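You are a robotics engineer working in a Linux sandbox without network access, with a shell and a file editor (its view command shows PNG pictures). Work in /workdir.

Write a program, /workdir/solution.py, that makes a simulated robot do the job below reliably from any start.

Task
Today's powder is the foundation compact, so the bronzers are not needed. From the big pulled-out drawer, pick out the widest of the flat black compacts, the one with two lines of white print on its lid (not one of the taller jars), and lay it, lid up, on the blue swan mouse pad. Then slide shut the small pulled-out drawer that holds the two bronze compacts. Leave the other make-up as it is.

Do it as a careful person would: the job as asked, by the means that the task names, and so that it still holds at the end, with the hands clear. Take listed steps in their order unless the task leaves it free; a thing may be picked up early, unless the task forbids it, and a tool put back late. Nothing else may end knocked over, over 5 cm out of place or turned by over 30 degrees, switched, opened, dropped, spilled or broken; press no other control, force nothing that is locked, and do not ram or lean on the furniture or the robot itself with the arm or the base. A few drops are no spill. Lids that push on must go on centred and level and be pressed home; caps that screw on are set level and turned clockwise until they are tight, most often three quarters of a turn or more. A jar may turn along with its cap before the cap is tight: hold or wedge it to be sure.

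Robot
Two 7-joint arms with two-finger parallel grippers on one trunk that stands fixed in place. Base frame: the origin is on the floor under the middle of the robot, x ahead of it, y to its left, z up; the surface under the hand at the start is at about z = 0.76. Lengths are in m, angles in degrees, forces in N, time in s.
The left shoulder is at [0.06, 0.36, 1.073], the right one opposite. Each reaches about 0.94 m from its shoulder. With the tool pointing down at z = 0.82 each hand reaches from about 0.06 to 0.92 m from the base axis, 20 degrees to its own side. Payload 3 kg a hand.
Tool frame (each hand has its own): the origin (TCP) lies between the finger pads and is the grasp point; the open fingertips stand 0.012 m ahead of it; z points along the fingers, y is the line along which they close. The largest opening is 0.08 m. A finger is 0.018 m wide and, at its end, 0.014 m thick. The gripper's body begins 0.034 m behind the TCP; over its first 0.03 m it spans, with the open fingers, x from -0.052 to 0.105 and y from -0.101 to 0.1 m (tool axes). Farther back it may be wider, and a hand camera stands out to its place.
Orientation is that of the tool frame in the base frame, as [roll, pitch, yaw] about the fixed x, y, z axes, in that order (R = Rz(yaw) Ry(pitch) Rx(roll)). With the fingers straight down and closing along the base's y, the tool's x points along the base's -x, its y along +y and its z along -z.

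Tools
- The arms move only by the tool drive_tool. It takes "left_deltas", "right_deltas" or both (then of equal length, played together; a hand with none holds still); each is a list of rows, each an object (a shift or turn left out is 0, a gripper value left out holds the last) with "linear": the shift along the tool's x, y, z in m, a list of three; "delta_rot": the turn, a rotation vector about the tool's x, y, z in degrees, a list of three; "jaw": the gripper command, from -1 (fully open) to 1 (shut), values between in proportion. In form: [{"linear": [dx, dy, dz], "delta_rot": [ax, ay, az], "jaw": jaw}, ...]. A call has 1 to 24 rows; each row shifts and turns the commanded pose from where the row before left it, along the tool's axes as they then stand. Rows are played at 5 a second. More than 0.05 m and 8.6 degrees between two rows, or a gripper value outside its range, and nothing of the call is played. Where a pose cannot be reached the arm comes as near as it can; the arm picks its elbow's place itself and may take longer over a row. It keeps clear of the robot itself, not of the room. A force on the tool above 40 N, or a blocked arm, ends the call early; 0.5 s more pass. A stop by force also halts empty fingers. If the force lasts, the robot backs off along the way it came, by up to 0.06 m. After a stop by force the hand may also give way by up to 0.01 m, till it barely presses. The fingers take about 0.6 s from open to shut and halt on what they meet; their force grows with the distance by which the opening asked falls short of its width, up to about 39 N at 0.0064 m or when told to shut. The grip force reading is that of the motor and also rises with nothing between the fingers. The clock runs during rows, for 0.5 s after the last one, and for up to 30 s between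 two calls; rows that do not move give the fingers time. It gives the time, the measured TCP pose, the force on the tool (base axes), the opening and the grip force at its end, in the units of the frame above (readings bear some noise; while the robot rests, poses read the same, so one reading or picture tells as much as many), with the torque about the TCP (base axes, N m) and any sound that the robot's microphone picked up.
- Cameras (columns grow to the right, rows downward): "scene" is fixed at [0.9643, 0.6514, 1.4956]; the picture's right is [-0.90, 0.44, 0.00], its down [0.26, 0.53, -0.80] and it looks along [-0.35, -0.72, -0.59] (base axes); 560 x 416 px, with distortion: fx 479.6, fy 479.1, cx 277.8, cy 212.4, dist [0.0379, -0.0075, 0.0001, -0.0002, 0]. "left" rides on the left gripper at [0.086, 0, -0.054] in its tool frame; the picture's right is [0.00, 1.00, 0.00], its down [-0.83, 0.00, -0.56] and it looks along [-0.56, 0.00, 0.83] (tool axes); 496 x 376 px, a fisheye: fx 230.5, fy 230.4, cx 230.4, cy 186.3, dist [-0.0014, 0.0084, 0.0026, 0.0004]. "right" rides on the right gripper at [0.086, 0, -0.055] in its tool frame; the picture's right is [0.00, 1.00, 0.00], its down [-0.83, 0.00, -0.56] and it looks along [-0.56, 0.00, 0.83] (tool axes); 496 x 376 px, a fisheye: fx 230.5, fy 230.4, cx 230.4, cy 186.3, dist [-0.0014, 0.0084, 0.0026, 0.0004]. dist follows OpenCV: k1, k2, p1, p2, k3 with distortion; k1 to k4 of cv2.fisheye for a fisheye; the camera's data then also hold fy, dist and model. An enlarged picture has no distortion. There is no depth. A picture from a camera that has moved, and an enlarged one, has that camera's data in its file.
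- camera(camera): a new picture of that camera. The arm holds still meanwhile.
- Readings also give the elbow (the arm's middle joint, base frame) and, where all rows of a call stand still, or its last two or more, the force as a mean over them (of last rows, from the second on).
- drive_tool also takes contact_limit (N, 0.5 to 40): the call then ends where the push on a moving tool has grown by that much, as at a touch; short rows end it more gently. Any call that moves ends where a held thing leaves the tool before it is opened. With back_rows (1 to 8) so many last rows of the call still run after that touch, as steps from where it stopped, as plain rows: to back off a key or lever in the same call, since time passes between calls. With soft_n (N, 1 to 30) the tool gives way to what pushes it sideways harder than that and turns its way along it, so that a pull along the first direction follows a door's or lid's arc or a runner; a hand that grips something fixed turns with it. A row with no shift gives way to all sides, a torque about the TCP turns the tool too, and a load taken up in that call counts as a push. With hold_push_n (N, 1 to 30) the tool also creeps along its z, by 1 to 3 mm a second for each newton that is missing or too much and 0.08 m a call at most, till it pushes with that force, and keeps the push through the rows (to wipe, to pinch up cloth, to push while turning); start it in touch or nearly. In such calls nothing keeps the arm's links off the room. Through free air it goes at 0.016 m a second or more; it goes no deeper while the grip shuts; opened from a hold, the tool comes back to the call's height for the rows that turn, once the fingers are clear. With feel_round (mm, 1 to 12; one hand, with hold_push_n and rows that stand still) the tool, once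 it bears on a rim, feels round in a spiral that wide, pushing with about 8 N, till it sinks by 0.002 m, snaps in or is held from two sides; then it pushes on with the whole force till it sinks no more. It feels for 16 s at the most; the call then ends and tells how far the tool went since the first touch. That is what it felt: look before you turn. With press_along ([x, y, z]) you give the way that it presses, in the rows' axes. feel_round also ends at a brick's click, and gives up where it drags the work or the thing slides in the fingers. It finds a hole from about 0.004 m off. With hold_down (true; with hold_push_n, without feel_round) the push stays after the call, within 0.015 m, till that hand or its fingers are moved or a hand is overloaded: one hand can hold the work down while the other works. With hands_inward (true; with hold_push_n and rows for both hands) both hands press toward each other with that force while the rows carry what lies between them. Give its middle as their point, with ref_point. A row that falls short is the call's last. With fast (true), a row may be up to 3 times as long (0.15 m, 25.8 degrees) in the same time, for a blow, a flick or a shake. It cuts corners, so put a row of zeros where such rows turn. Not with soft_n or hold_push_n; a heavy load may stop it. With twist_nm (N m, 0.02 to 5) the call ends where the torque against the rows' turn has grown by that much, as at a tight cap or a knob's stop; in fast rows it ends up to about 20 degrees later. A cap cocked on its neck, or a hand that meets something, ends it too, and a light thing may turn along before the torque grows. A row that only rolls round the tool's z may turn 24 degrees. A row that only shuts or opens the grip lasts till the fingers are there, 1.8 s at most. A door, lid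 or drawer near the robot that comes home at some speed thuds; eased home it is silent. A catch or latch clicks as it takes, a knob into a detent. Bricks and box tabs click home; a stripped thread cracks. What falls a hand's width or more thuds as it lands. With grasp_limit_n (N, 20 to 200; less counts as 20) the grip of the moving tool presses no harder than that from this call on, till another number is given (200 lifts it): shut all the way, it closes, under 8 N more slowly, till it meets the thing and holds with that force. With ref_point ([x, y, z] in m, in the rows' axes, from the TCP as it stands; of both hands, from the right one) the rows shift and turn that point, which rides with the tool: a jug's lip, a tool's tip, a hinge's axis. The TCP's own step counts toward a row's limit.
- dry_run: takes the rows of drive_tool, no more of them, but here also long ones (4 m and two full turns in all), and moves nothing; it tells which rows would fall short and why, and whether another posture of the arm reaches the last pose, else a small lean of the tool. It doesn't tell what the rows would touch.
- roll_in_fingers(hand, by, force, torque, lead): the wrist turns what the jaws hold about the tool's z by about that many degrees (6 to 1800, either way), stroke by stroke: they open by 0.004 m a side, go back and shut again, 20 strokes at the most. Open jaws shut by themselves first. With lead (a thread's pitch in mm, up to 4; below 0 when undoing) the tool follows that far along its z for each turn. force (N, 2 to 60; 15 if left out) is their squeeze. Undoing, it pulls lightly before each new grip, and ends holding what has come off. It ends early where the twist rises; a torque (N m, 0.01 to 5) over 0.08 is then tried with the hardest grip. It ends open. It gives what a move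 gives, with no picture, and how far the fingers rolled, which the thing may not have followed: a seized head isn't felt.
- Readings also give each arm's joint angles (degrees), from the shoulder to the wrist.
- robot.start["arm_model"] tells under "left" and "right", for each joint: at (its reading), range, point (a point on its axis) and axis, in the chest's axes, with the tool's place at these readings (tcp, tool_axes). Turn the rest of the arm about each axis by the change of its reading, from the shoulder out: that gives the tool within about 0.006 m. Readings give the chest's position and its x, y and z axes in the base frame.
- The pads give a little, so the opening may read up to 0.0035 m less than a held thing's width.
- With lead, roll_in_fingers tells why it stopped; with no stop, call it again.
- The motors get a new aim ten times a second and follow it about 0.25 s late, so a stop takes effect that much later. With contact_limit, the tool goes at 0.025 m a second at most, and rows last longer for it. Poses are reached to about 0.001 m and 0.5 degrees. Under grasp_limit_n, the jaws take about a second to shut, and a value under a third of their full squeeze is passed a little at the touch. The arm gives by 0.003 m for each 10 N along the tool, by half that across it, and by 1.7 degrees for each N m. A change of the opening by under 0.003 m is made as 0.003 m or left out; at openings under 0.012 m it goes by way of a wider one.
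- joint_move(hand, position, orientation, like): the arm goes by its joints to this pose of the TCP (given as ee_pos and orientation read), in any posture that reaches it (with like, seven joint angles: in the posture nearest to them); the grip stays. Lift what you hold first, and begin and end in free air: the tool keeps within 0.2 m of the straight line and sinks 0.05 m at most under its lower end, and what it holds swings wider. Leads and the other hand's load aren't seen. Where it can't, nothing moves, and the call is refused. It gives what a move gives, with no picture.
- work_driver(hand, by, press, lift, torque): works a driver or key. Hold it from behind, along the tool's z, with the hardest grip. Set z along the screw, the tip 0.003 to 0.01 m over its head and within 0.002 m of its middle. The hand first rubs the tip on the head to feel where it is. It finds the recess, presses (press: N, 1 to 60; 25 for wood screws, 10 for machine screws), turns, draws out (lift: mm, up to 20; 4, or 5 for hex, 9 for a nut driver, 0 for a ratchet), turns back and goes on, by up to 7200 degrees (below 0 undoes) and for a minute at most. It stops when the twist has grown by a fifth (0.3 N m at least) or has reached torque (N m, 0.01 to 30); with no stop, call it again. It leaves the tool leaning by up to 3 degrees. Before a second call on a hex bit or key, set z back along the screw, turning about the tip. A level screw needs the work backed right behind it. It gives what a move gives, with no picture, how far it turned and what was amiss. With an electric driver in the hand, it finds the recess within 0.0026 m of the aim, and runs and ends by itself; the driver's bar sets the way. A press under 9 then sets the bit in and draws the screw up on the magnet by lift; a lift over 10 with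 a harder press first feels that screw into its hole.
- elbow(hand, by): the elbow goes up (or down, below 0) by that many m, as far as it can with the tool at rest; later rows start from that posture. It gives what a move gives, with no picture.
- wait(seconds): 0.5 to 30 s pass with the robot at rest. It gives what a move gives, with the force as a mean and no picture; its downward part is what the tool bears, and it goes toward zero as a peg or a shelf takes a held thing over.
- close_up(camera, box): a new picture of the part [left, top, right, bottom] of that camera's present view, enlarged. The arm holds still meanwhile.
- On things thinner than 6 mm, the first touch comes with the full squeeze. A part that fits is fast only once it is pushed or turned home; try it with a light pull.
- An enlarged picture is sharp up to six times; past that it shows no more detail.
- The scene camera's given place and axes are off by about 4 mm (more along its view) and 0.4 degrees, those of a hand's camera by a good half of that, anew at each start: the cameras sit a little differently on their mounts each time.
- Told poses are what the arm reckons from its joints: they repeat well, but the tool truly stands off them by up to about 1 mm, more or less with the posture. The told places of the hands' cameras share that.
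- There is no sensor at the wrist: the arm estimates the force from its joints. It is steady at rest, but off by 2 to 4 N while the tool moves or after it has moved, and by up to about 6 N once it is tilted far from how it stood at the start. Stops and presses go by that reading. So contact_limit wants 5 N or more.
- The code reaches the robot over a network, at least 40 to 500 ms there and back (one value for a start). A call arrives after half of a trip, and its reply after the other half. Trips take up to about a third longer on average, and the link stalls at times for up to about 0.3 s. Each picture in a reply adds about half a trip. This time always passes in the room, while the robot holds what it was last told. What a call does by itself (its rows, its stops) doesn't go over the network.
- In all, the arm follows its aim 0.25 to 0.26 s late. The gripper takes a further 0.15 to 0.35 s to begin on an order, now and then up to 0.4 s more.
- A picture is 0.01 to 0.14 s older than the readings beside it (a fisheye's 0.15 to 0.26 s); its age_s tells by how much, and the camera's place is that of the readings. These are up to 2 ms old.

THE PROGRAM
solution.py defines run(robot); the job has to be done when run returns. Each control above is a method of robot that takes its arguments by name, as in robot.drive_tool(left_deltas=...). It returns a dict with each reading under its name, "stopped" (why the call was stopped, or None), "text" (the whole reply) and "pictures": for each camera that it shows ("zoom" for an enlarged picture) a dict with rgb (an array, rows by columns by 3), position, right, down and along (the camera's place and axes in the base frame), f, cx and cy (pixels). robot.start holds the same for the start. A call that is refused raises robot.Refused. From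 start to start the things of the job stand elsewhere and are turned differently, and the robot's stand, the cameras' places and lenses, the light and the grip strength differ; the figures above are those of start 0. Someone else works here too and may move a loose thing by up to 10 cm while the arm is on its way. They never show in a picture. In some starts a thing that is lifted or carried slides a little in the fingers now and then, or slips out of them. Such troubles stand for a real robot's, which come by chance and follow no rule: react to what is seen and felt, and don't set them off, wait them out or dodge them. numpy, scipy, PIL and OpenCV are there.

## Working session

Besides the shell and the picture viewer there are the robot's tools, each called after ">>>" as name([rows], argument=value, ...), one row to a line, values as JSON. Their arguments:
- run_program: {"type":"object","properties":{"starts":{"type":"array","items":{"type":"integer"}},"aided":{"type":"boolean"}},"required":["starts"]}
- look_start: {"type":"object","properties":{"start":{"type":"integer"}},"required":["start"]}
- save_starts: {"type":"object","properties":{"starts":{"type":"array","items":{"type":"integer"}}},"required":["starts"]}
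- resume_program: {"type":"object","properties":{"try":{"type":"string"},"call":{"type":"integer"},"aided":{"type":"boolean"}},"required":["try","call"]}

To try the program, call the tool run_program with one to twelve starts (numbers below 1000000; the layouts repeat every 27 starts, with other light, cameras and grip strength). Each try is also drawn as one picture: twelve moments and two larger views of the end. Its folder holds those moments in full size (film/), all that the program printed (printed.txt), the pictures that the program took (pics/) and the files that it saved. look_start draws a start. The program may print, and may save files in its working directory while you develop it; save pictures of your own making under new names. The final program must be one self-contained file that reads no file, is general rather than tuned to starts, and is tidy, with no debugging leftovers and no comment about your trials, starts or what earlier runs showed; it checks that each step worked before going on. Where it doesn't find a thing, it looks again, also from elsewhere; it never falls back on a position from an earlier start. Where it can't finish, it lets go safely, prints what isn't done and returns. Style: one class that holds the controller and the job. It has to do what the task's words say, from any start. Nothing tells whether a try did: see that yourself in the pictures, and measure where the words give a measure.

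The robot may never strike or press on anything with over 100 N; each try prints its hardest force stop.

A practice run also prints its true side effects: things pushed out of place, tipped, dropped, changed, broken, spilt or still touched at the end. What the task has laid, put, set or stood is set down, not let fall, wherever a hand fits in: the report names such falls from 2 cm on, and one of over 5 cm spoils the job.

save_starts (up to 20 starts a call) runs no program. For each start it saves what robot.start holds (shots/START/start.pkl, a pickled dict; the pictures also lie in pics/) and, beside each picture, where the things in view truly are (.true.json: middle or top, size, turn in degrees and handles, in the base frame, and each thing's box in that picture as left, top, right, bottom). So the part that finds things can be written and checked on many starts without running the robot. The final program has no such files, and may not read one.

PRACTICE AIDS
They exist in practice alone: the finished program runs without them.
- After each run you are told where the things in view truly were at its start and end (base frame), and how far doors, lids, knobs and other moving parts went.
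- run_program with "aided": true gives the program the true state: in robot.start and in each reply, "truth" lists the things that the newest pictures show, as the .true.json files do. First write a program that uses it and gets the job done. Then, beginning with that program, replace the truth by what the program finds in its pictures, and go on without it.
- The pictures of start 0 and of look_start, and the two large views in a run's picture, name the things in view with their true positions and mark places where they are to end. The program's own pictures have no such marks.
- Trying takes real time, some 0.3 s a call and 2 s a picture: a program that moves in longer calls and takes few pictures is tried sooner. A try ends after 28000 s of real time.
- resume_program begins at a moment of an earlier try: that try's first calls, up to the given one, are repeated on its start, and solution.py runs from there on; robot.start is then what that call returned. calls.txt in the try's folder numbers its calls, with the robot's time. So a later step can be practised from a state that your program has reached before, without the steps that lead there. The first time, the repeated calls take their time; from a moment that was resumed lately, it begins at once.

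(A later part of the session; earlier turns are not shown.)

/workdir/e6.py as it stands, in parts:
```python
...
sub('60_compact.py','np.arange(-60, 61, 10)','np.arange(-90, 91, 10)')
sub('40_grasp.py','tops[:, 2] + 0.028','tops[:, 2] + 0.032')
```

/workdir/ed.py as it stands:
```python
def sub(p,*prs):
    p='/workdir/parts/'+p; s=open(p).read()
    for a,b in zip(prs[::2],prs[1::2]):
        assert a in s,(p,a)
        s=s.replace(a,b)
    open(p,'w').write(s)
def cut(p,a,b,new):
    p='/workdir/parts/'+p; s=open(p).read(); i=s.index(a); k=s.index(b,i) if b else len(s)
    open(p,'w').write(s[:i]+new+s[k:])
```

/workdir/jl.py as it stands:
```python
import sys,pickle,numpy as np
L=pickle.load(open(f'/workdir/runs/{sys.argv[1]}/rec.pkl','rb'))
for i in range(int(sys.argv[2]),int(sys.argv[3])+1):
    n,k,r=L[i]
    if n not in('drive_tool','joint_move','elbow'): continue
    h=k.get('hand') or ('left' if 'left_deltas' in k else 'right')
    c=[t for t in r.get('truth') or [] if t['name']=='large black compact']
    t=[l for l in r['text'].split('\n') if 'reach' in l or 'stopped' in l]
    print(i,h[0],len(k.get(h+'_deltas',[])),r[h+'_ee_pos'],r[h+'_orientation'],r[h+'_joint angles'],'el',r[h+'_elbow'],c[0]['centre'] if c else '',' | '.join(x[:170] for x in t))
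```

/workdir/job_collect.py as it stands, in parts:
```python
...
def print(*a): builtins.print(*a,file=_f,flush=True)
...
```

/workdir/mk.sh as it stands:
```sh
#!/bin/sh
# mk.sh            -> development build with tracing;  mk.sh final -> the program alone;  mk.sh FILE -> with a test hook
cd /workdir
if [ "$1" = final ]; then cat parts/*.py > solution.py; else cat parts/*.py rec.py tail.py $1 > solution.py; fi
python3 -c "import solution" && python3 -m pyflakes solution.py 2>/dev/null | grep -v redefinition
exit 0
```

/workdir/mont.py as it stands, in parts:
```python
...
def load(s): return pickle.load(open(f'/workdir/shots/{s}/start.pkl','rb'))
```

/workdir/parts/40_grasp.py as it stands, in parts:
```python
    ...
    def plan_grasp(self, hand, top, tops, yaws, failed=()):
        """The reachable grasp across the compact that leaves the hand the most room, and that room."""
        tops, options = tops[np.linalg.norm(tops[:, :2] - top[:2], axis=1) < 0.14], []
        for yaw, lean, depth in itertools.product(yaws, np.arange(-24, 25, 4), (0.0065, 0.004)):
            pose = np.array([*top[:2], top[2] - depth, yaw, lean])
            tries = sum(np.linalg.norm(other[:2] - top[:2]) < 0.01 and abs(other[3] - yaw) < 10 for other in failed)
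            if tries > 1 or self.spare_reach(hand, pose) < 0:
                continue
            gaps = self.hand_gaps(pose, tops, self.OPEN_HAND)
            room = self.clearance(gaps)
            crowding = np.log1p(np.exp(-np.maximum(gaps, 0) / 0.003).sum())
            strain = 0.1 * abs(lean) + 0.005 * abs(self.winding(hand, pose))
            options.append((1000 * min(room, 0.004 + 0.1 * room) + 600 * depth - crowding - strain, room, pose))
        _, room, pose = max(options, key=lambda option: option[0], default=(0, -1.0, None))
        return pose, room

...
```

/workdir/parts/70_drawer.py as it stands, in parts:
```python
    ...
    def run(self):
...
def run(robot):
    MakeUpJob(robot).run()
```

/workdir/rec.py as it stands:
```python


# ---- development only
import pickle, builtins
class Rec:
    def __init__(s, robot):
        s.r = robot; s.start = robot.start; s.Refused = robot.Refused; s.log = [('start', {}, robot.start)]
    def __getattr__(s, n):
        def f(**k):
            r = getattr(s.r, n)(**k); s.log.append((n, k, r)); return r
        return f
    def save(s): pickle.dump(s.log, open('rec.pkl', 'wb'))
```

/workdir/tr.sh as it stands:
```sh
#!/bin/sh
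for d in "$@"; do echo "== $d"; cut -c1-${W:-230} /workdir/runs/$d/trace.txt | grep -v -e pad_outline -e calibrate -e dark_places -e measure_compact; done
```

```bash
cd /workdir && R=$(ls -d runs/030_* | xargs -n1 basename); python3 ev.py $R | cut -c1-150 | awk '/^0/{n=0} n++<30'; W=100 ./tr.sh $R | grep -e == -e plan_grasp -e pick -e landing | head -60
```

```text
030_start106 126 
   35l hold  tcp[-1, 0, 788] c[0, -1, 778] t0
   43l hold  the force on the tool c tcp[-469, -79, 775] c[-468, -81, 766] t0
   44l free  tcp[-469, -79, 775] c[-468, -81, 766] t0
   101r hold  tcp[-380, -118, 774] c[-379, -118, 766] t0
   108r hold  the force on the tool c tcp[-360, -268, 779] c[-359, -268, 770] t0
   109r free  tcp[-360, -268, 779] c[-359, -268, 770] t0
030_start107 61 
   35r hold  tcp[0, -1, 787] c[0, -1, 778] t0
   43r hold  the force on the tool c tcp[-352, -35, 779] c[-352, -35, 770] t0
   44r free  tcp[-352, -35, 779] c[-352, -35, 770] t0
030_start110 227 
   33l hold  tcp[-1, -1, 788] c[-1, -1, 778] t0
   41l hold  the force on the tool c tcp[-340, -200, 776] c[-340, -200, 766] t0
   42l free  tcp[-340, -200, 776] c[-340, -200, 766] t0
   65r free  the force on the tool c tcp[-340, -200, 792] c[-280, -202, 766] t0
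   97r hold  tcp[-279, -202, 774] c[-280, -202, 766] t0
   99r free  the held thing left the tcp[-325, -266, 807] c[-311, -247, 768] t3
   123r hold  tcp[-312, -247, 778] c[-311, -247, 768] t3
   130r hold  the force on the tool c tcp[-395, -366, 782] c[-394, -366, 771] t3
   131r free  tcp[-395, -366, 782] c[-395, -366, 770] t0
   154r hold  tcp[-392, -366, 779] c[-395, -366, 770] t0
   155r free  tcp[-392, -366, 779] c[-395, -366, 770] t0
   157r hold  tcp[-393, -366, 782] c[-394, -366, 770] t0
   159r hold  the force on the tool c tcp[-393, -366, 801] c[-405, -363, 802] t88
   161r hold  the force on the tool c tcp[-393, -366, 801] c[-405, -363, 802] t88
   162r free  tcp[-393, -366, 801] c[-404, -362, 802] t90
   165r hold  tcp[-404, -362, 807] c[-404, -362, 802] t90
   167r hold  the force on the tool c tcp[-400, -363, 782] c[-405, -362, 781] t173
   168r free  tcp[-400, -363, 782] c[-403, -363, 779] t180
   192r hold  tcp[-402, -364, 778] c[-404, -363, 779] t180
   193r free  tcp[-402, -364, 778] c[-404, -363, 779] t180
   195r hold  tcp[-402, -364, 781] c[-404, -364, 779] t180
   197r hold  the force on the tool c tcp[-401, -364, 801] c[-403, -363, 803] t92
   199r hold  the force on the tool c tcp[-401, -363, 802] c[-403, -363, 803] t92
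   200r free  tcp[-401, -363, 802] c[-402, -363, 803] t90
   203r hold  tcp[-414, -362, 807] c[-402, -363, 802] t90
   205r hold  the force on the tool c tcp[-411, -362, 788] c[-414, -362, 775] t6
   207r hold  the force on the tool c tcp[-411, -363, 786] c[-414, -362, 773] t3
   209r hold  the force on the tool c tcp[-410, -363, 784] c[-413, -363, 771] t2
   210r free  tcp[-410, -362, 784] c[-413, -362, 770] t0
030_start111 168 
   35l hold  tcp[-1, 0, 790] c[0, -1, 778] t0
   43l hold  the force on the tool c tcp[-252, 19, 778] c[-251, 18, 766] t0
   44l free  tcp[-253, 19, 777] c[-252, 18, 766] t0
   69r hold  tcp[-254, 16, 773] c[-252, 17, 766] t0
   76r hold  the force on the tool c tcp[-345, -142, 778] c[-343, -141, 770] t0
   77r free  tcp[-345, -142, 778] c[-343, -141, 770] t0
   100r hold  tcp[-342, -142, 777] c[-343, -141, 770] t0
   101r free  tcp[-342, -142, 777] c[-343, -141, 770] t0
   103r hold  tcp[-342, -143, 781] c[-343, -142, 770] t0
   105r hold  the force on the tool c tcp[-342, -143, 801] c[-353, -138, 802] t89
   107r hold  the force on the tool c tcp[-342, -143, 801] c[-353, -138, 802] t89
   108r free  tcp[-342, -142, 801] c[-352, -138, 802] t90
   111r hold  tcp[-353, -137, 806] c[-352, -137, 802] t90
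   113r hold  the force on the tool c tcp[-349, -139, 782] c[-352, -137, 781] t174
   114r free  tcp[-349, -138, 782] c[-350, -137, 779] t180
   137r hold  tcp[-351, -140, 779] c[-350, -137, 779] t180
   138r free  tcp[-351, -140, 779] c[-350, -137, 779] t180
   140r hold  tcp[-351, -140, 782] c[-350, -137, 779] t180
   142r hold  the force on the tool c tcp[-351, -140, 800] c[-349, -137, 803] t92
   144r hold  the force on the tool c tcp[-351, -141, 800] c[-349, -137, 803] t92
   145r free  tcp[-351, -141, 800] c[-351, -138, 802] t90
   148r hold  tcp[-349, -128, 806] c[-351, -138, 802] t90
   150r hold  the force on the tool c tcp[-350, -133, 783] c[-349, -129, 773] t2
   151r free  tcp[-351, -133, 783] c[-349, -129, 770] t0
== 030_start106
26 37.9 plan_grasp [[0.7711, 0.0246, 0.7866, -46.2536, 0.0],0.0046]
35 66.9 pick True
36 69.0 landing [[0.2981, -0.0551, 0.779, -46.2536, 0.0],False]
60 122.5 plan_grasp [[0.2979, -0.0589, 0.7749, 162.6877, 0.0],0.0128]
69 143.6 pick False
93 195.1 plan_grasp [[0.3857, -0.096, 0.7742, -47.9742, 0.0],0.0229]
101 214.6 pick True
102 216.6 landing [[0.4068, -0.2421, 0.779, -67.9742, 0.0],True]
== 030_start107
26 32.1 plan_grasp [[0.7219, 0.0255, 0.7866, -47.7841, 0.0],0.0045]
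35 60.6 pick True
36 62.5 landing [[0.365, -0.0095, 0.779, -47.7841, 0.0],True]
== 030_start110
25 31.7 plan_grasp [[0.7182, 0.2265, 0.7872, -47.4675, 0.0],0.0052]
33 57.8 pick True
34 59.7 landing [[0.3767, 0.0243, 0.779, -47.4675, 0.0],False]
58 105.8 plan_grasp [[0.3768, 0.0232, 0.7736, 59.423, 0.0],0.0521]
65 117.1 pick False
89 161.0 plan_grasp [[0.4409, 0.0244, 0.7738, 132.2611, 0.0],0.0553]
97 176.8 pick True
98 178.0 landing [[0.3245, -0.1352, 0.779, 132.2611, 0.0],True]
115 207.0 plan_grasp [[0.4055, -0.0228, 0.7759, -15.6977, 20.0],0.1200]
123 222.4 pick True
124 223.7 landing [[0.3228, -0.1411, 0.779, -5.6977, 20.0],True]
146 262.9 plan_grasp [[0.322, -0.142, 0.7781, 165.7573, 24.0],0.0552]
154 279.6 pick True
183 336.6 plan_grasp [[0.3131, -0.1392, 0.7783, 176.0948, 0.0],0.0611]
192 354.3 pick True
== 030_start111
26 37.2 plan_grasp [[0.7689, 0.0255, 0.7898, -46.2588, 0.0],0.0052]
35 66.3 pick True
36 68.7 landing [[0.5149, 0.0438, 0.779, -46.2588, 0.0],False]
60 119.5 plan_grasp [[0.5169, 0.0433, 0.7745, 23.4393, 0.0],0.0524]
69 141.4 pick True
70 143.0 landing [[0.4221, -0.1175, 0.779, 23.4393, 0.0],True]
92 181.4 plan_grasp [[0.4233, -0.1191, 0.7778, 156.5541, 0.0],0.0100]
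100 200.8 pick True
129 263.8 plan_grasp [[0.4164, -0.1146, 0.7783, 79.5544, 0.0],0.0159]
137 281.7 pick True
```

```bash
cd /workdir && python3 - <<'E'
from ed import *
sub('40_grasp.py','''            options.append((1000 * min(room, 0.004 + 0.1 * room) + 600 * depth - crowding - strain, room, pose))''',
'''            ease = 1000 * min(room, 0.004 + 0.1 * room, 0.006)
            options.append((ease + 600 * depth - crowding - strain, room, pose))''')
E
cat > hk.py <<'E'

def HOOK(j):
    j.shut_drawer = lambda: None
    j.run()
E
./mk.sh hk.py
```

```text
(no output)
```

>>> run_program(starts=[11,15,17,20,104,110], aided=true)

```text
start 11: the program ran to its end; ended at 117 s after 62 calls; force stops 0; side effects: none; picture: runs/031_start11/film.png
truly, at the start (base frame, m): large black compact middle [0.768, 0.075, 0.778], turned -88.0 degrees; swan mouse pad top [0.341, -0.156, 0.764], turned 84.0 degrees; upper narrow unit middle drawer middle [0.902, -0.156, 1.008], slid to 0.15 (shut 0.0, open 0.176); little peach compact lid middle [0.674, 0.147, 0.783], turned to -0.0 degrees (shut 0.0, open 115.0); stopwatch middle [0.622, -0.267, 0.769], turned -93.0 degrees; stopwatch lanyard middle [0.574, -0.26, 0.762]; little peach compact middle [0.675, 0.147, 0.776], turned -110.0 degrees; lilac compact lid middle [0.674, -0.001, 0.788], turned to -0.0 degrees (shut 0.0, open 115.0); sunny bronzer compact lid middle [0.878, -0.127, 1.011], turned to -0.0 degrees (shut 0.0, open 115.0); sunny bronzer compact middle [0.878, -0.127, 1.001], turned -78.0 degrees; lilac compact middle [0.674, -0.001, 0.778], turned -50.0 degrees; whistle middle [0.589, -0.215, 0.769], turned -100.0 degrees; kabuki brush middle [0.762, 0.127, 0.801], turned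 -90.0 degrees; amber bronzer compact lid middle [0.938, -0.185, 1.011], turned to -0.0 degrees (shut 0.0, open 115.0)
truly, at the end (base frame, m): large black compact middle [0.337, -0.154, 0.77], turned -88.0 degrees; swan mouse pad top [0.341, -0.156, 0.764], turned 84.0 degrees; upper narrow unit middle drawer middle [0.902, -0.156, 1.008], slid to 0.15 (shut 0.0, open 0.176)
truly, parts that move: upper narrow unit middle drawer slides from 0 (shut) to 176 (open) mm: 150 at the start, 150 to 150 on the way, 150 at the end; little peach compact lid turns from 0 (shut) to 115 (open) degrees: -0 at the start, -0 to -0 on the way, -0 at the end; lilac compact lid turns from 0 (shut) to 115 (open) degrees: -0 at the start, -0 to -0 on the way, -0 at the end; sunny bronzer compact lid turns from 0 (shut) to 115 (open) degrees: -0 at the start, -0 to -0 on the way, -0 at the end; amber bronzer compact lid turns from 0 (shut) to 115 (open) degrees: -0 at the start, -0 to -0 on the way, -0 at the end; large black compact lid turns from 0 (shut) to 115 (open) degrees: -0 at the start, -0 to -0 on the way, -0 at the end; grey compact lid turns from 0 (shut) to 115 (open) degrees: -0 at the start, -0 to -0 on the way, -0 at the end; large unit bottom drawer slides from 0 (shut) to 306 (open) mm: 301 at the start, 300.9 to 301 on the way, 300.9 at the end

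start 15: the program ran to its end; ended at 358 s after 174 calls; force stops 0; side effects: none; picture: runs/031_start15/film.png
truly, at the start (base frame, m): large black compact middle [0.718, 0.075, 0.778], turned -88.0 degrees; swan mouse pad top [0.333, -0.266, 0.764], turned 173.0 degrees; upper narrow unit middle drawer middle [0.852, -0.156, 1.008], slid to 0.15 (shut 0.0, open 0.176); sunny bronzer compact lid middle [0.828, -0.127, 1.011], turned to -0.0 degrees (shut 0.0, open 115.0); perfume roller cap middle [0.931, 0.018, 1.009], turned 96.0 degrees; sunny bronzer compact middle [0.828, -0.127, 1.001], turned -78.0 degrees; perfume roller cap middle [0.937, -0.007, 1.009], turned 87.0 degrees; kabuki brush middle [0.712, 0.127, 0.801], turned -90.0 degrees; perfume roller middle [0.965, 0.021, 1.009], turned 96.0 degrees; little peach compact lid middle [0.624, 0.147, 0.783], turned to -0.0 degrees (shut 0.0, open 115.0); lipstick middle [0.95, -0.108, 1.058], turned -95.0 degrees; large black compact lid middle [0.718, 0.075, 0.788], turned to -0.0 degrees (shut 0.0, open 115.0); perfume roller middle [0.971, -0.009, 1.009], turned 87.0 degrees; little peach compact middle [0.625, 0.147, 0.776], turned -110.0 degrees; lilac compact lid middle [0.624, -0.001, 0.788], turned to -0.0 degrees (shut 0.0, open 115.0); large unit bottom drawer middle [0.754, 0.08, 0.789], slid to 0.301 (shut 0.0, open 0.306)
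truly, at the end (base frame, m): large black compact middle [0.327, -0.264, 0.77], turned -115.0 degrees; swan mouse pad top [0.333, -0.266, 0.764], turned 173.0 degrees; upper narrow unit middle drawer middle [0.852, -0.156, 1.008], slid to 0.15 (shut 0.0, open 0.176)
truly, parts that move: upper narrow unit middle drawer slides from 0 (shut) to 176 (open) mm: 150 at the start, 150 to 150 on the way, 150 at the end; sunny bronzer compact lid turns from 0 (shut) to 115 (open) degrees: -0 at the start, -0 to -0 on the way, -0 at the end; little peach compact lid turns from 0 (shut) to 115 (open) degrees: -0 at the start, -0 to -0 on the way, -0 at the end; large black compact lid turns from 0 (shut) to 115 (open) degrees: -0 at the start, -0 to 0.1 on the way, -0 at the end; lilac compact lid turns from 0 (shut) to 115 (open) degrees: -0 at the start, -0 to -0 on the way, -0 at the end; large unit bottom drawer slides from 0 (shut) to 306 (open) mm: 301 at the start, 301 to 301.2 on the way, 301.2 at the end; amber bronzer compact lid turns from 0 (shut) to 115 (open) degrees: -0 at the start, -0 to -0 on the way, -0 at the end; grey compact lid turns from 0 (shut) to 115 (open) degrees: -0 at the start, -0 to -0 on the way, -0 at the end

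start 17: the program ran to its end; ended at 115 s after 60 calls; force stops 0; side effects: none; picture: runs/031_start17/film.png
truly, at the start (base frame, m): large black compact middle [0.768, 0.075, 0.778], turned -88.0 degrees; swan mouse pad top [0.422, 0.033, 0.764], turned 15.0 degrees; upper narrow unit middle drawer middle [0.902, -0.156, 1.008], slid to 0.15 (shut 0.0, open 0.176); sunny bronzer compact lid middle [0.878, -0.127, 1.011], turned to -0.0 degrees (shut 0.0, open 115.0); sunny bronzer compact middle [0.878, -0.127, 1.001], turned -78.0 degrees; stopwatch middle [0.622, -0.267, 0.769], turned -93.0 degrees; stopwatch lanyard middle [0.574, -0.26, 0.762]; amber bronzer compact lid middle [0.938, -0.185, 1.011], turned to -0.0 degrees (shut 0.0, open 115.0); whistle middle [0.589, -0.215, 0.769], turned -100.0 degrees; amber bronzer compact middle [0.938, -0.185, 1.001], turned -78.0 degrees; stopwatch lanyard middle [0.583, -0.189, 0.763]; knotted lanyard hank middle [0.618, -0.182, 0.767], turned -98.0 degrees; lipstick middle [0.997, -0.197, 1.058], turned -75.0 degrees
truly, at the end (base frame, m): large black compact middle [0.419, 0.026, 0.77], turned -88.0 degrees; swan mouse pad top [0.422, 0.033, 0.764], turned 15.0 degrees; upper narrow unit middle drawer middle [0.902, -0.156, 1.008], slid to 0.15 (shut 0.0, open 0.176)
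truly, parts that move: upper narrow unit middle drawer slides from 0 (shut) to 176 (open) mm: 150 at the start, 150 to 150 on the way, 150 at the end; sunny bronzer compact lid turns from 0 (shut) to 115 (open) degrees: -0 at the start, -0 to -0 on the way, -0 at the end; amber bronzer compact lid turns from 0 (shut) to 115 (open) degrees: -0 at the start, -0 to -0 on the way, -0 at the end; little peach compact lid turns from 0 (shut) to 115 (open) degrees: -0 at the start, -0 to -0 on the way, -0 at the end; lilac compact lid turns from 0 (shut) to 115 (open) degrees: -0 at the start, -0 to -0 on the way, -0 at the end; large black compact lid turns from 0 (shut) to 115 (open) degrees: -0 at the start, -0 to -0 on the way, -0 at the end; grey compact lid turns from 0 (shut) to 115 (open) degrees: -0 at the start, -0 to -0 on the way, -0 at the end; large unit bottom drawer slides from 0 (shut) to 306 (open) mm: 301 at the start, 300.9 to 301 on the way, 301 at the end

start 20: the program ran to its end; ended at 116 s after 58 calls; force stops 0; side effects: none; picture: runs/031_start20/film.png
truly, at the start (base frame, m): large black compact middle [0.718, 0.125, 0.778], turned -88.0 degrees; swan mouse pad top [0.432, 0.089, 0.764], turned 21.0 degrees; upper narrow unit middle drawer middle [0.852, -0.106, 1.008], slid to 0.15 (shut 0.0, open 0.176); sunny bronzer compact lid middle [0.828, -0.077, 1.011], turned to -0.0 degrees (shut 0.0, open 115.0); sunny bronzer compact middle [0.828, -0.077, 1.001], turned -78.0 degrees; amber bronzer compact lid middle [0.888, -0.135, 1.011], turned to -0.0 degrees (shut 0.0, open 115.0); amber bronzer compact middle [0.888, -0.135, 1.001], turned -78.0 degrees; lipstick middle [0.947, -0.147, 1.058], turned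 -75.0 degrees; lipstick middle [0.954, -0.091, 1.058], turned -101.0 degrees; lipstick cap middle [0.963, -0.143, 1.058], turned -75.0 degrees; nail polish cap middle [0.937, -0.293, 0.961], turned -67.0 degrees; nail polish cap middle [0.931, -0.332, 0.961], turned -73.0 degrees; lipstick middle [0.95, -0.058, 1.058], turned -95.0 degrees; lipstick cap middle [0.971, -0.095, 1.058], turned -101.0 degrees; brush rinse bottle cap middle [0.918, -0.222, 0.913], turned -90.0 degrees; stopwatch middle [0.572, -0.217, 0.769], turned -93.0 degrees
truly, at the end (base frame, m): large black compact middle [0.438, 0.088, 0.77], turned -88.0 degrees; swan mouse pad top [0.432, 0.089, 0.764], turned 21.0 degrees; upper narrow unit middle drawer middle [0.852, -0.106, 1.008], slid to 0.15 (shut 0.0, open 0.176)
truly, parts that move: upper narrow unit middle drawer slides from 0 (shut) to 176 (open) mm: 150 at the start, 150 to 150 on the way, 150 at the end; sunny bronzer compact lid turns from 0 (shut) to 115 (open) degrees: -0 at the start, -0 to -0 on the way, -0 at the end; amber bronzer compact lid turns from 0 (shut) to 115 (open) degrees: -0 at the start, -0 to -0 on the way, -0 at the end; little peach compact lid turns from 0 (shut) to 115 (open) degrees: -0 at the start, -0 to -0 on the way, -0 at the end; lilac compact lid turns from 0 (shut) to 115 (open) degrees: -0 at the start, -0 to -0 on the way, -0 at the end; large black compact lid turns from 0 (shut) to 115 (open) degrees: -0 at the start, -0 to -0 on the way, -0 at the end; large unit bottom drawer slides from 0 (shut) to 306 (open) mm: 301 at the start, 301 to 301 on the way, 301 at the end; grey compact lid turns from 0 (shut) to 115 (open) degrees: -0 at the start, -0 to -0 on the way, -0 at the end

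start 104: the program ran to its end; ended at 119 s after 62 calls; force stops 0; side effects: none; picture: runs/031_start104/film.png
truly, at the start (base frame, m): large black compact middle [0.718, 0.225, 0.778], turned -88.0 degrees; swan mouse pad top [0.46, 0.221, 0.764], turned -151.0 degrees; upper narrow unit middle drawer middle [0.852, -0.006, 1.008], slid to 0.15 (shut 0.0, open 0.176); sunny bronzer compact lid middle [0.828, 0.023, 1.011], turned to -0.0 degrees (shut 0.0, open 115.0); sunny bronzer compact middle [0.828, 0.023, 1.001], turned -78.0 degrees; amber bronzer compact lid middle [0.888, -0.036, 1.011], turned to -0.0 degrees (shut 0.0, open 115.0); amber bronzer compact middle [0.888, -0.036, 1.001], turned -78.0 degrees; lipstick middle [0.947, -0.047, 1.058], turned -75.0 degrees; lipstick middle [0.954, 0.009, 1.058], turned -101.0 degrees; lipstick cap middle [0.963, -0.043, 1.058], turned -75.0 degrees; lipstick middle [0.95, 0.042, 1.058], turned -95.0 degrees; nail polish cap middle [0.937, -0.193, 0.961], turned -67.0 degrees; nail polish cap middle [0.931, -0.232, 0.961], turned -73.0 degrees; lipstick cap middle [0.971, 0.005, 1.058], turned -101.0 degrees; brush rinse bottle cap middle [0.918, -0.122, 0.913], turned -90.0 degrees; nail polish bottle middle [0.937, -0.193, 0.944], turned -67.0 degrees
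truly, at the end (base frame, m): large black compact middle [0.46, 0.218, 0.77], turned -89.0 degrees; swan mouse pad top [0.46, 0.221, 0.764], turned -151.0 degrees; upper narrow unit middle drawer middle [0.852, -0.006, 1.008], slid to 0.15 (shut 0.0, open 0.176)
truly, parts that move: upper narrow unit middle drawer slides from 0 (shut) to 176 (open) mm: 150 at the start, 150 to 150 on the way, 150 at the end; sunny bronzer compact lid turns from 0 (shut) to 115 (open) degrees: -0 at the start, -0 to -0 on the way, -0 at the end; amber bronzer compact lid turns from 0 (shut) to 115 (open) degrees: -0 at the start, -0 to -0 on the way, -0 at the end; little peach compact lid turns from 0 (shut) to 115 (open) degrees: -0 at the start, -0 to -0 on the way, -0 at the end; lilac compact lid turns from 0 (shut) to 115 (open) degrees: -0 at the start, -0 to -0 on the way, -0 at the end; large black compact lid turns from 0 (shut) to 115 (open) degrees: -0 at the start, -0 to 0.1 on the way, -0 at the end; large unit bottom drawer slides from 0 (shut) to 306 (open) mm: 301 at the start, 300.9 to 301 on the way, 300.9 at the end; grey compact lid turns from 0 (shut) to 115 (open) degrees: -0 at the start, -0 to -0 on the way, -0 at the end

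start 110: the program ran to its end; ended at 115 s after 60 calls; force stops 0; side effects: none; picture: runs/031_start110/film.png
truly, at the start (base frame, m): large black compact middle [0.718, 0.225, 0.778], turned -88.0 degrees; swan mouse pad top [0.326, -0.14, 0.764], turned 46.0 degrees; upper narrow unit middle drawer middle [0.852, -0.006, 1.008], slid to 0.15 (shut 0.0, open 0.176); sunny bronzer compact lid middle [0.828, 0.023, 1.011], turned to -0.0 degrees (shut 0.0, open 115.0); sunny bronzer compact middle [0.828, 0.023, 1.001], turned -78.0 degrees; amber bronzer compact lid middle [0.888, -0.036, 1.011], turned to -0.0 degrees (shut 0.0, open 115.0); amber bronzer compact middle [0.888, -0.036, 1.001], turned -78.0 degrees; lipstick middle [0.947, -0.047, 1.058], turned -75.0 degrees
truly, at the end (base frame, m): large black compact middle [0.324, -0.141, 0.77], turned -88.0 degrees; swan mouse pad top [0.326, -0.14, 0.764], turned 46.0 degrees; upper narrow unit middle drawer middle [0.852, -0.006, 1.008], slid to 0.15 (shut 0.0, open 0.176)
truly, parts that move: upper narrow unit middle drawer slides from 0 (shut) to 176 (open) mm: 150 at the start, 150 to 150 on the way, 150 at the end; sunny bronzer compact lid turns from 0 (shut) to 115 (open) degrees: -0 at the start, -0 to -0 on the way, -0 at the end; amber bronzer compact lid turns from 0 (shut) to 115 (open) degrees: -0 at the start, -0 to -0 on the way, -0 at the end; lilac compact lid turns from 0 (shut) to 115 (open) degrees: -0 at the start, -0 to -0 on the way, -0 at the end; little peach compact lid turns from 0 (shut) to 115 (open) degrees: -0 at the start, -0 to -0 on the way, -0 at the end; large black compact lid turns from 0 (shut) to 115 (open) degrees: -0 at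 the start, -0 to -0 on the way, 0 at the end; large unit bottom drawer slides from 0 (shut) to 306 (open) mm: 301 at the start, 301 to 301.1 on the way, 301.1 at the end; grey compact lid turns from 0 (shut) to 115 (open) degrees: -0 at the start, -0 to -0 on the way, -0 at the end
```

```bash
cd /workdir && R=$(ls -d runs/031_* | xargs -n1 basename); python3 ev.py $R | cut -c1-150 | awk '/^0/{n=0} n++<30'
```

```text
031_start104 63 
   37l hold  tcp[0, 0, 786] c[1, 0, 778] t0
   45l hold  the force on the tool c tcp[-258, -7, 780] c[-258, -7, 770] t0
   46l free  tcp[-258, -7, 780] c[-258, -7, 770] t0
031_start11 63 
   35l hold  tcp[0, 1, 787] c[1, 0, 778] t0
   44l hold  the force on the tool c tcp[-431, -229, 778] c[-431, -229, 770] t0
   45l free  tcp[-431, -229, 778] c[-431, -229, 770] t0
031_start110 61 
   33l hold  tcp[-1, 0, 787] c[0, -1, 778] t0
   42l hold  the force on the tool c tcp[-395, -366, 778] c[-394, -366, 770] t0
   43l free  tcp[-395, -366, 778] c[-394, -366, 770] t0
031_start15 175 
   35l hold  tcp[-1, 1, 787] c[0, -1, 778] t0
   38l free  the held thing left the tcp[-308, -185, 807] c[-288, -164, 766] t0
   94l hold  tcp[-206, -118, 775] c[-205, -119, 766] t0
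   96l free  the held thing left the tcp[-209, -122, 826] c[-204, -117, 766] t0
   118l hold  tcp[-205, -117, 774] c[-204, -117, 766] t0
   120l hold  OUT 2 at its end (1 is at the shoulder); short by 0.011 m and 0.0 degrees) tcp[-257, -180, 807] c[-257, -180, 799] t1
   121l hold  OUT 2 at its end (1 is at the shoulder); short by 0.011 m and 0.0 degrees) tcp[-258, -180, 808] c[-258, -181, 800] t1
   122l hold  OUT 2 at its end (1 is at the shoulder); short by 0.011 m and 0.0 degrees) tcp[-260, -180, 807] c[-259, -180, 799] t1
   123l hold  OUT 2 at its end (1 is at the shoulder); short by 0.011 m and 0.0 degrees) tcp[-261, -180, 808] c[-260, -180, 800] t1
   124l hold  OUT 2 at its end (1 is at the shoulder); short by 0.011 m and 0.0 degrees) tcp[-261, -179, 808] c[-261, -180, 799] t1
   125l hold  the force on the tool c tcp[-261, -180, 774] c[-261, -180, 766] t0
   126l free  tcp[-261, -180, 774] c[-261, -180, 766] t0
   150r hold  tcp[-261, -180, 775] c[-262, -180, 766] t0
   157r hold  the force on the tool c tcp[-391, -339, 782] c[-391, -339, 770] t0
   158r free  tcp[-391, -339, 782] c[-391, -339, 770] t0
031_start17 61 
   35l hold  tcp[-1, 1, 786] c[0, 0, 778] t0
   43l hold  the force on the tool c tcp[-350, -48, 778] c[-349, -49, 770] t0
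   44l free  tcp[-350, -48, 778] c[-349, -49, 770] t0
031_start20 59 
   33l hold  tcp[-1, 1, 787] c[0, 0, 778] t0
   41l hold  the force on the tool c tcp[-281, -36, 778] c[-280, -37, 770] t0
   42l free  tcp[-281, -36, 778] c[-280, -37, 770] t0
```

```bash
cd /workdir && python3 jl.py 031_start15 30 128 | cut -c1-175; W=120 ./tr.sh 031_start15 | grep -e plan_grasp -e landing -e pick
```

```text
31 l 11 [0.7176, 0.0752, 0.8088] [-180.0, 0.1, 132.6] [36.1, 50.2, -15.9, 84.1, 16.5, 47.9, -32.8] el [0.311, 0.2049, 1.2138] [0.718, 0.075, 0.778] 
33 l 1 [0.7176, 0.0749, 0.8091] [-180.0, 0.1, 132.6] [36.1, 50.2, -15.9, 84.1, 16.5, 47.9, -32.8] el [0.311, 0.2049, 1.2138] [0.718, 0.075, 0.778] 
34 l 8 [0.7165, 0.0754, 0.7869] [-180.0, 0.1, 132.6] [36.6, 52.7, -16.5, 83.5, 18.2, 46.3, -33.7] el [0.314, 0.2002, 1.202] [0.718, 0.075, 0.778] 
35 l 1 [0.7165, 0.0756, 0.7869] [179.9, 0.1, 132.6] [36.7, 52.7, -16.5, 83.6, 18.2, 46.3, -33.7] el [0.314, 0.2002, 1.202] [0.718, 0.074, 0.778] 
36 l 6 [0.6987, 0.0599, 0.7899] [179.9, 0.1, 132.6] [38.7, 50.6, -16.4, 86.9, 17.9, 44.9, -32.1] el [0.3041, 0.1938, 1.212] [0.7, 0.058, 0.778] 
37 l 24 [0.4974, 0.0556, 0.845] [179.9, 0.1, 132.7] [53.6, 20.3, -17.9, 130.7, 12.1, 30.3, -21.0] el [0.189, 0.2268, 1.3421] [0.498, 0.054, 0.833] 
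38 l 24 [0.41, -0.11, 0.807] [179.8, 0.0, 132.6] [67.0, 31.5, -13.1, 118.6, 12.7, 31.3, -2.6] el [0.169, 0.1521, 1.3011] [0.43, -0.089, 0.766] stopped in row 16 (left hand): t
39 l 1 [0.4097, -0.1103, 0.8068] [179.8, 0.0, 132.6] [67.0, 31.5, -13.1, 118.6, 12.7, 31.3, -2.5] el [0.1691, 0.1521, 1.3001] [0.43, -0.089, 0.766] 
40 l 5 [0.4098, -0.1098, 0.847] [179.8, 0.0, 132.6] [67.8, 26.4, -14.3, 119.4, 10.5, 35.4, -1.1] el [0.1591, 0.171, 1.3201] [0.43, -0.089, 0.766] 
41 l 6 [0.4098, -0.1093, 1.0799] [179.7, 0.0, 132.6] [67.9, 6.3, -15.1, 109.5, 1.5, 64.4, 4.9] el [0.1231, 0.2631, 1.378] [0.43, -0.089, 0.766] 
42 l 21 [0.3494, 0.6996, 1.2496] [-179.6, 0.1, 139.9] [41.7, -56.2, -53.2, 109.3, -43.6, 106.8, -50.4] el [-0.0719, 0.5659, 1.29] [0.43, -0.089, 0.766] 
43 r 18 [0.4769, -0.0237, 1.075] [180.0, -16.9, -144.5] [21.7, 8.4, 17.9, 105.2, -1.3, 83.6, 4.7] el [0.166, -0.291, 1.3742] [0.43, -0.089, 0.766] 
46 r 3 [0.4983, -0.108, 1.0752] [179.9, -16.8, -144.5] [16.7, 2.9, 14.0, 111.9, -2.0, 82.0, -4.2] el [0.1459, -0.313, 1.3851] [0.43, -0.089, 0.766] 
49 r 3 [0.4158, -0.0839, 1.0747] [179.9, -16.8, -144.4] [19.8, -6.9, 17.1, 123.2, 2.5, 80.3, 0.1] el [0.0898, -0.3242, 1.3959] [0.43, -0.089, 0.766] 
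56 r 9 [0.4291, -0.0879, 0.8506] [180.0, 0.3, -143.9] [19.3, 9.9, 16.1, 145.6, -6.5, 24.7, 5.0] el [0.177, -0.295, 1.371] [0.43, -0.089, 0.766] 
59 r 11 [0.4297, -0.0866, 0.7979] [-180.0, 0.3, -144.0] [22.1, 19.0, 12.1, 144.1, -12.9, 17.5, 9.8] el [0.219, -0.2772, 1.3461] [0.513, -0.045, 0.766] 
61 r 1 [0.4283, -0.0893, 0.798] [-180.0, 0.3, -144.0] [21.9, 18.7, 12.0, 144.5, -12.8, 17.3, 9.6] el [0.2182, -0.2778, 1.346] [0.513, -0.045, 0.766] 
62 r 8 [0.4286, -0.0897, 0.7756] [-180.0, 0.3, -144.0] [23.7, 22.6, 9.8, 143.6, -15.0, 14.4, 11.2] el [0.2341, -0.268, 1.3339] [0.513, -0.045, 0.766] 
63 r 1 [0.4285, -0.0896, 0.7757] [-180.0, 0.3, -143.7] [23.6, 22.5, 9.8, 143.6, -15.1, 14.4, 11.0] el [0.2341, -0.268, 1.3339] [0.513, -0.045, 0.766] 
64 r 1 [0.4285, -0.0896, 0.7757] [-180.0, 0.3, -143.7] [23.6, 22.5, 9.8, 143.6, -15.1, 14.4, 11.0] el [0.2341, -0.268, 1.3339] [0.513, -0.045, 0.766] 
65 r 5 [0.4285, -0.0897, 0.8154] [-180.0, 0.3, -143.7] [20.6, 15.6, 13.8, 145.3, -10.9, 19.5, 7.9] el [0.205, -0.2851, 1.356] [0.513, -0.045, 0.766] 
66 r 7 [0.4276, -0.0905, 1.0816] [180.0, 0.4, -143.7] [18.4, -17.2, 16.8, 135.0, 5.6, 61.2, -4.6] el [0.035, -0.3429, 1.3978] [0.513, -0.045, 0.766] 
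67 r 3 [0.4933, -0.0011, 1.0754] [180.0, -16.7, -143.9] [20.5, 13.6, 20.9, 98.7, -3.3, 85.2, 6.1] el [0.1899, -0.28, 1.3618] [0.513, -0.045, 0.766] 
70 r 3 [0.5168, -0.0847, 1.074] [179.8, -16.5, -143.8] [15.0, 7.7, 17.4, 106.3, -3.2, 82.9, -2.8] el [0.17, -0.305, 1.3761] [0.513, -0.045, 0.766] 
73 r 3 [0.4325, -0.0629, 1.0734] [-180.0, -16.5, -143.9] [17.8, -2.5, 20.3, 118.4, 1.4, 80.3, 1.4] el [0.112, -0.313, 1.392] [0.513, -0.045, 0.766] 
76 r 17 [0.3493, -0.6998, 1.2488] [179.7, 0.0, -140.1] [0.2, -27.0, -38.5, 112.8, -16.3, 89.2, -74.7] el [-0.0259, -0.412, 1.3841] [0.513, -0.045, 0.766] 
77 l 22 [0.4624, 0.0285, 1.0725] [-179.8, -16.9, -21.9] [120.7, -42.1, -70.6, 131.9, -57.1, 60.8, -123.0] el [0.2252, 0.4849, 1.326] [0.513, -0.045, 0.766] 
80 l 3 [0.4853, -0.0555, 1.0726] [-179.7, -16.7, -21.9] [143.4, -35.8, -86.8, 117.9, -53.8, 59.9, -122.3] el [0.2539, 0.4021, 1.3319] [0.513, -0.045, 0.766] 
83 l 3 [0.401, -0.0339, 1.073] [-179.8, -16.9, -21.9] [129.2, -37.1, -69.7, 131.4, -54.2, 60.3, -114.7] el [0.2261, 0.4408, 1.342] [0.513, -0.045, 0.766] 
86 l 24 [0.5059, -0.0451, 1.0797] [179.8, -1.2, 153.8] [158.9, -26.5, -106.6, 103.2, -26.4, 71.9, 33.7] el [0.2401, 0.345, 1.3451] [0.513, -0.045, 0.766] 
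87 l 8 [0.5146, -0.0456, 0.85] [179.9, 0.1, 168.4] [163.7, -56.2, -114.6, 109.7, -61.8, 59.3, 66.3] el [0.351, 0.367, 1.2199] [0.513, -0.045, 0.766] 
90 l 11 [0.5116, -0.0452, 0.7976] [179.9, 0.1, 168.3] [163.8, -65.3, -115.1, 108.4, -71.7, 60.2, 70.0] el [0.3708, 0.3731, 1.173] [0.513, -0.045, 0.766] 
92 l 1 [0.512, -0.043, 0.7973] [179.9, 0.1, 168.3] [163.5, -65.2, -115.2, 108.6, -71.7, 60.1, 70.0] el [0.3699, 0.3739, 1.174] [0.513, -0.045, 0.766] 
93 l 8 [0.5119, -0.0433, 0.7747] [179.8, 0.1, 168.3] [163.8, -69.0, -115.7, 107.5, -75.4, 60.5, 70.9] el [0.3761, 0.374, 1.1529] [0.513, -0.045, 0.766] 
94 l 1 [0.512, -0.0432, 0.7748] [179.9, 0.1, 168.3] [163.8, -69.0, -115.7, 107.5, -75.4, 60.5, 70.9] el [0.3761, 0.374, 1.1529] [0.513, -0.044, 0.766] 
95 l 2 [0.5119, -0.0432, 0.7774] [179.9, 0.1, 168.3] [163.7, -68.7, -115.4, 107.6, -75.2, 60.7, 70.9] el [0.3761, 0.3749, 1.1551] [0.513, -0.044, 0.768] 
96 l 24 [0.5087, -0.0469, 0.8258] [180.0, 0.1, 168.3] [161.5, -65.2, -110.8, 109.4, -71.2, 63.6, 70.2] el [0.368, 0.3819, 1.179] [0.514, -0.042, 0.766] stopped in row 4 (left 
97 l 1 [0.5087, -0.0468, 0.8257] [180.0, 0.1, 168.4] [161.5, -65.1, -110.8, 109.4, -71.3, 63.6, 70.2] el [0.368, 0.3819, 1.179] [0.514, -0.042, 0.766] 
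98 l 5 [0.5095, -0.0465, 0.8656] [180.0, 0.1, 168.4] [159.6, -62.4, -107.0, 110.0, -67.8, 66.3, 69.1] el [0.36, 0.3872, 1.1981] [0.514, -0.042, 0.766] 
99 l 6 [0.5088, -0.0468, 1.0804] [-179.9, 0.1, 168.4] [154.1, -51.7, -87.8, 101.2, -52.0, 84.7, 62.7] el [0.317, 0.3931, 1.271] [0.514, -0.042, 0.766] 
100 l 24 [0.4648, 0.021, 1.0729] [179.9, -15.7, -7.6] [139.3, -74.0, -68.9, 126.3, -80.1, 94.3, -98.9] el [0.3342, 0.4941, 1.1892] [0.514, -0.042, 0.766] 
101 l 2 [0.4612, 0.027, 1.072] [-180.0, -17.0, -22.1] [136.5, -77.8, -67.9, 129.7, -82.0, 92.0, -113.2] el [0.3319, 0.513, 1.1701] [0.514, -0.042, 0.766] 
104 l 3 [0.4834, -0.0557, 1.0728] [-180.0, -17.0, -22.1] [151.2, -73.6, -73.6, 116.0, -83.9, 90.5, -112.2] el [0.358, 0.4329, 1.1841] [0.514, -0.042, 0.766] 
107 l 3 [0.4003, -0.0345, 1.0726] [-180.0, -17.0, -22.1] [146.2, -74.1, -68.4, 129.0, -80.6, 92.0, -103.6] el [0.348, 0.4609, 1.1889] [0.514, -0.042, 0.766] 
110 l 24 [0.4999, -0.039, 1.0791] [-179.9, -2.2, 157.0] [153.1, -52.4, -86.8, 102.0, -50.7, 86.6, 51.5] el [0.318, 0.398, 1.27] [0.514, -0.042, 0.766] 
111 l 10 [0.5161, -0.0411, 0.8495] [-179.9, 0.0, -173.3] [161.3, -59.7, -111.6, 109.8, -65.4, 61.8, 85.7] el [0.3581, 0.3801, 1.2062] [0.514, -0.042, 0.766] 
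114 l 11 [0.5146, -0.041, 0.7964] [-179.9, 0.1, -173.3] [163.7, -64.5, -116.0, 108.6, -71.0, 59.1, 87.8] el [0.3699, 0.3729, 1.1762] [0.514, -0.042, 0.766] 
116 l 1 [0.5131, -0.0417, 0.7962] [-179.9, 0.1, -173.3] [163.7, -64.5, -115.9, 108.7, -71.0, 59.0, 87.9] el [0.3689, 0.3729, 1.1769] [0.514, -0.042, 0.766] 
117 l 8 [0.5136, -0.0416, 0.7746] [-179.9, 0.1, -173.3] [163.9, -68.1, -116.4, 107.7, -74.6, 59.4, 88.8] el [0.375, 0.3739, 1.157] [0.514, -0.042, 0.766] 
118 l 1 [0.5135, -0.0416, 0.7745] [-179.9, 0.1, -173.3] [163.9, -68.1, -116.5, 107.7, -74.6, 59.4, 88.9] el [0.375, 0.3739, 1.157] [0.514, -0.042, 0.766] 
119 l 2 [0.5133, -0.0413, 0.7773] [-179.9, 0.1, -173.3] [163.7, -67.8, -116.2, 107.8, -74.4, 59.5, 88.8] el [0.3749, 0.375, 1.159] [0.514, -0.042, 0.768] 
120 l 24 [0.4605, -0.105, 0.8073] [-179.9, 0.1, -173.3] [163.7, -98.7, -91.9, 106.7, -99.0, 90.6, 97.2] el [0.383, 0.368, 1.022] [0.461, -0.105, 0.799] left hand out of reach,
121 l 19 [0.4595, -0.1052, 0.8082] [-179.9, 0.1, -173.3] [163.8, -98.6, -91.9, 106.8, -98.9, 90.6, 97.3] el [0.3829, 0.3681, 1.023] [0.46, -0.106, 0.8] left hand out of reach,
122 l 19 [0.4582, -0.1047, 0.8074] [-179.9, 0.1, -172.8] [163.6, -98.6, -92.0, 107.0, -99.0, 90.5, 98.0] el [0.383, 0.3689, 1.0229] [0.459, -0.105, 0.799] left hand out of rea
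123 l 19 [0.4574, -0.105, 0.8082] [-179.9, 0.1, -172.8] [163.7, -98.6, -91.9, 107.1, -98.9, 90.6, 98.1] el [0.383, 0.3689, 1.0229] [0.458, -0.105, 0.8] left hand out of reach,
124 l 19 [0.4571, -0.1043, 0.8075] [179.6, 0.0, -172.3] [163.8, -98.5, -92.0, 106.9, -98.6, 91.0, 98.5] el [0.383, 0.3679, 1.0239] [0.457, -0.105, 0.799] left hand out of reac
125 l 14 [0.4565, -0.1049, 0.7741] [-179.8, -0.5, -172.3] [163.9, -98.3, -96.1, 106.0, -99.3, 86.2, 98.3] el [0.382, 0.367, 1.019] [0.457, -0.105, 0.766] stopped in row 14 (le
126 l 1 [0.4566, -0.1049, 0.7741] [-179.8, -0.4, -172.3] [163.9, -98.3, -96.1, 106.0, -99.3, 86.2, 98.3] el [0.3822, 0.368, 1.019] [0.457, -0.105, 0.766] 
127 l 5 [0.4565, -0.1045, 0.8144] [-179.8, -0.4, -172.3] [163.6, -95.0, -93.3, 107.2, -95.4, 88.1, 98.8] el [0.3851, 0.3691, 1.0402] [0.457, -0.105, 0.766] 
128 l 7 [0.4552, -0.1042, 1.0806] [-179.9, 0.0, -172.3] [163.7, -62.6, -81.9, 99.2, -61.6, 92.8, 93.3] el [0.347, 0.3592, 1.2289] [0.457, -0.105, 0.766] 
26 33.4 plan_grasp [[0.7199, 0.0754, 0.7867, -47.3262, 0.0],0.0053]
35 62.9 pick True
36 65.0 landing [[0.3279, -0.2669, 0.779, -47.3262, 0.0],True]
55 110.2 plan_grasp [[0.4276, -0.0898, 0.774, 36.317, 0.0],0.0264]
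64 126.7 pick False
85 168.5 plan_grasp [[0.5151, -0.0445, 0.7749, -11.6334, 0.0],0.0202]
94 197.8 pick True
95 199.1 landing [[0.3274, -0.2681, 0.779, -11.6334, 0.0],True]
109 222.4 plan_grasp [[0.5162, -0.0413, 0.7737, 6.6637, 0.0],0.0200]
118 253.2 pick True
119 254.5 landing [[0.3274, -0.2681, 0.779, 6.6637, 0.0],True]
120 257.5 landing [[0.3274, -0.2681, 0.779, 6.6998, 0.1],True]
121 258.6 landing [[0.3274, -0.2681, 0.779, 6.6998, 0.1],True]
122 259.7 landing [[0.3274, -0.2681, 0.779, 7.1998, 0.1],True]
123 260.8 landing [[0.3274, -0.2681, 0.779, 7.1998, 0.1],True]
142 299.0 plan_grasp [[0.4546, -0.1056, 0.7739, 32.8082, 0.0],0.0464]
150 314.1 pick True
151 315.6 landing [[0.3273, -0.2676, 0.779, 2.8082, 0.0],True]
```

```bash
cd /workdir && python3 - <<'E'
import pickle,glob,numpy as np
for d in sorted(glob.glob('runs/016_*')+glob.glob('runs/026_*')+glob.glob('runs/030_*')+glob.glob('runs/031_*')):
    L=pickle.load(open(d+'/rec.pkl','rb')); o={}
    for h in('left','right'):
        J=np.array([r[h+'_joint angles'] for n,k,r in L if h+'_joint angles' in r and abs(r[h+'_ee_pos'][1])<0.6])
        P=np.array([r[h+'_joint angles'] for n,k,r in L if h+'_joint angles' in r and abs(r[h+'_ee_pos'][1])>=0.6] or [[0]*7])
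        o[h]=(J[:,0].min(),J[:,0].max(),J[:,2].min(),J[:,2].max(),P[-1,2])
    s=L[0][2]
    print(d[5:],np.round(o['left']).astype(int),np.round(o['right']).astype(int),np.round(s['left_ee_pos'],2),np.round(s['right_ee_pos'],2))
E
```

```text
016_start11 [ 21  73 -18   6 -52] [-20  17  -2  40  -4] [0.53 0.11 1.18] [ 0.57 -0.39  1.17]
016_start12 [ 23  75 -26   8 -51] [-150    8   -2  155  127] [0.48 0.08 1.2 ] [ 0.54 -0.32  1.24]
016_start14 [ 19  68 -16   6 -53] [-10  20  -6  31 -10] [0.54 0.13 1.16] [ 0.49 -0.36  1.22]
016_start15 [ 18  78 -19   6 -52] [-42  11  -4  64   7] [0.64 0.11 1.17] [ 0.57 -0.33  1.22]
016_start16 [  4  52 -14  12 -53] [  2  25  -8  30 -20] [0.55 0.28 1.22] [ 0.55 -0.2   1.21]
016_start17 [  7  55 -10  10 -53] [-15  15  -5  34  -8] [0.53 0.24 1.24] [ 0.58 -0.29  1.17]
016_start18 [  9  64 -12  10 -53] [-150    9   -3  154  127] [0.56 0.21 1.23] [ 0.46 -0.33  1.18]
016_start20 [  5  51 -14  11 -52] [-15  13  -5  39 -12] [0.6  0.28 1.24] [ 0.59 -0.25  1.22]
026_start100 [ 11  32   4  15 -22] [-14  25 -18  31  -4] [0.57 0.2  1.23] [ 0.47 -0.28  1.25]
026_start104 [  1  33 -14  12 -49] [  4  28  -9  28 -22] [0.61 0.3  1.21] [ 0.67 -0.12  1.15]
026_start110 [ 11  72 -17   9 -52] [  4  27  -9  30 -20] [0.53 0.21 1.23] [ 0.57 -0.17  1.25]
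030_start106 [ 22  79 -18   7 -51] [  0  46  -5  34 -42] [0.48 0.1  1.21] [ 0.48 -0.29  1.2 ]
030_start107 [ 21  22   3   6 -50] [ -2  76 -29  11 -51] [0.5  0.12 1.15] [ 0.44 -0.31  1.25]
030_start110 [ 11  63 -18   9 -53] [   5  157 -128   42 -144] [0.53 0.21 1.23] [ 0.57 -0.17  1.25]
030_start111 [ 14  47 -12   7 -51] [ -7 126 -60  42 -22] [0.57 0.18 1.22] [ 0.53 -0.3   1.25]
031_start104 [  1  30 -12  12 -48] [  6  18  -9   4 -46] [0.61 0.3  1.21] [ 0.67 -0.12  1.15]
031_start11 [ 21  78 -18   6 -51] [ -3  17  -2  23 -40] [0.53 0.11 1.18] [ 0.57 -0.39  1.17]
031_start110 [ 11  71 -19   9 -52] [  6  28  -9  15 -48] [0.53 0.21 1.23] [ 0.57 -0.17  1.25]
031_start15 [  18  164 -116    6  -43] [  -2  141 -135   21 -143] [0.64 0.11 1.17] [ 0.57 -0.33  1.22]
031_start17 [  7  55 -11  10 -53] [  0   5  -5   2 -41] [0.53 0.24 1.24] [ 0.58 -0.29  1.17]
031_start20 [  5  52 -15  11 -53] [  1   7  -5   5 -42] [0.6  0.28 1.24] [ 0.59 -0.25  1.22]
```

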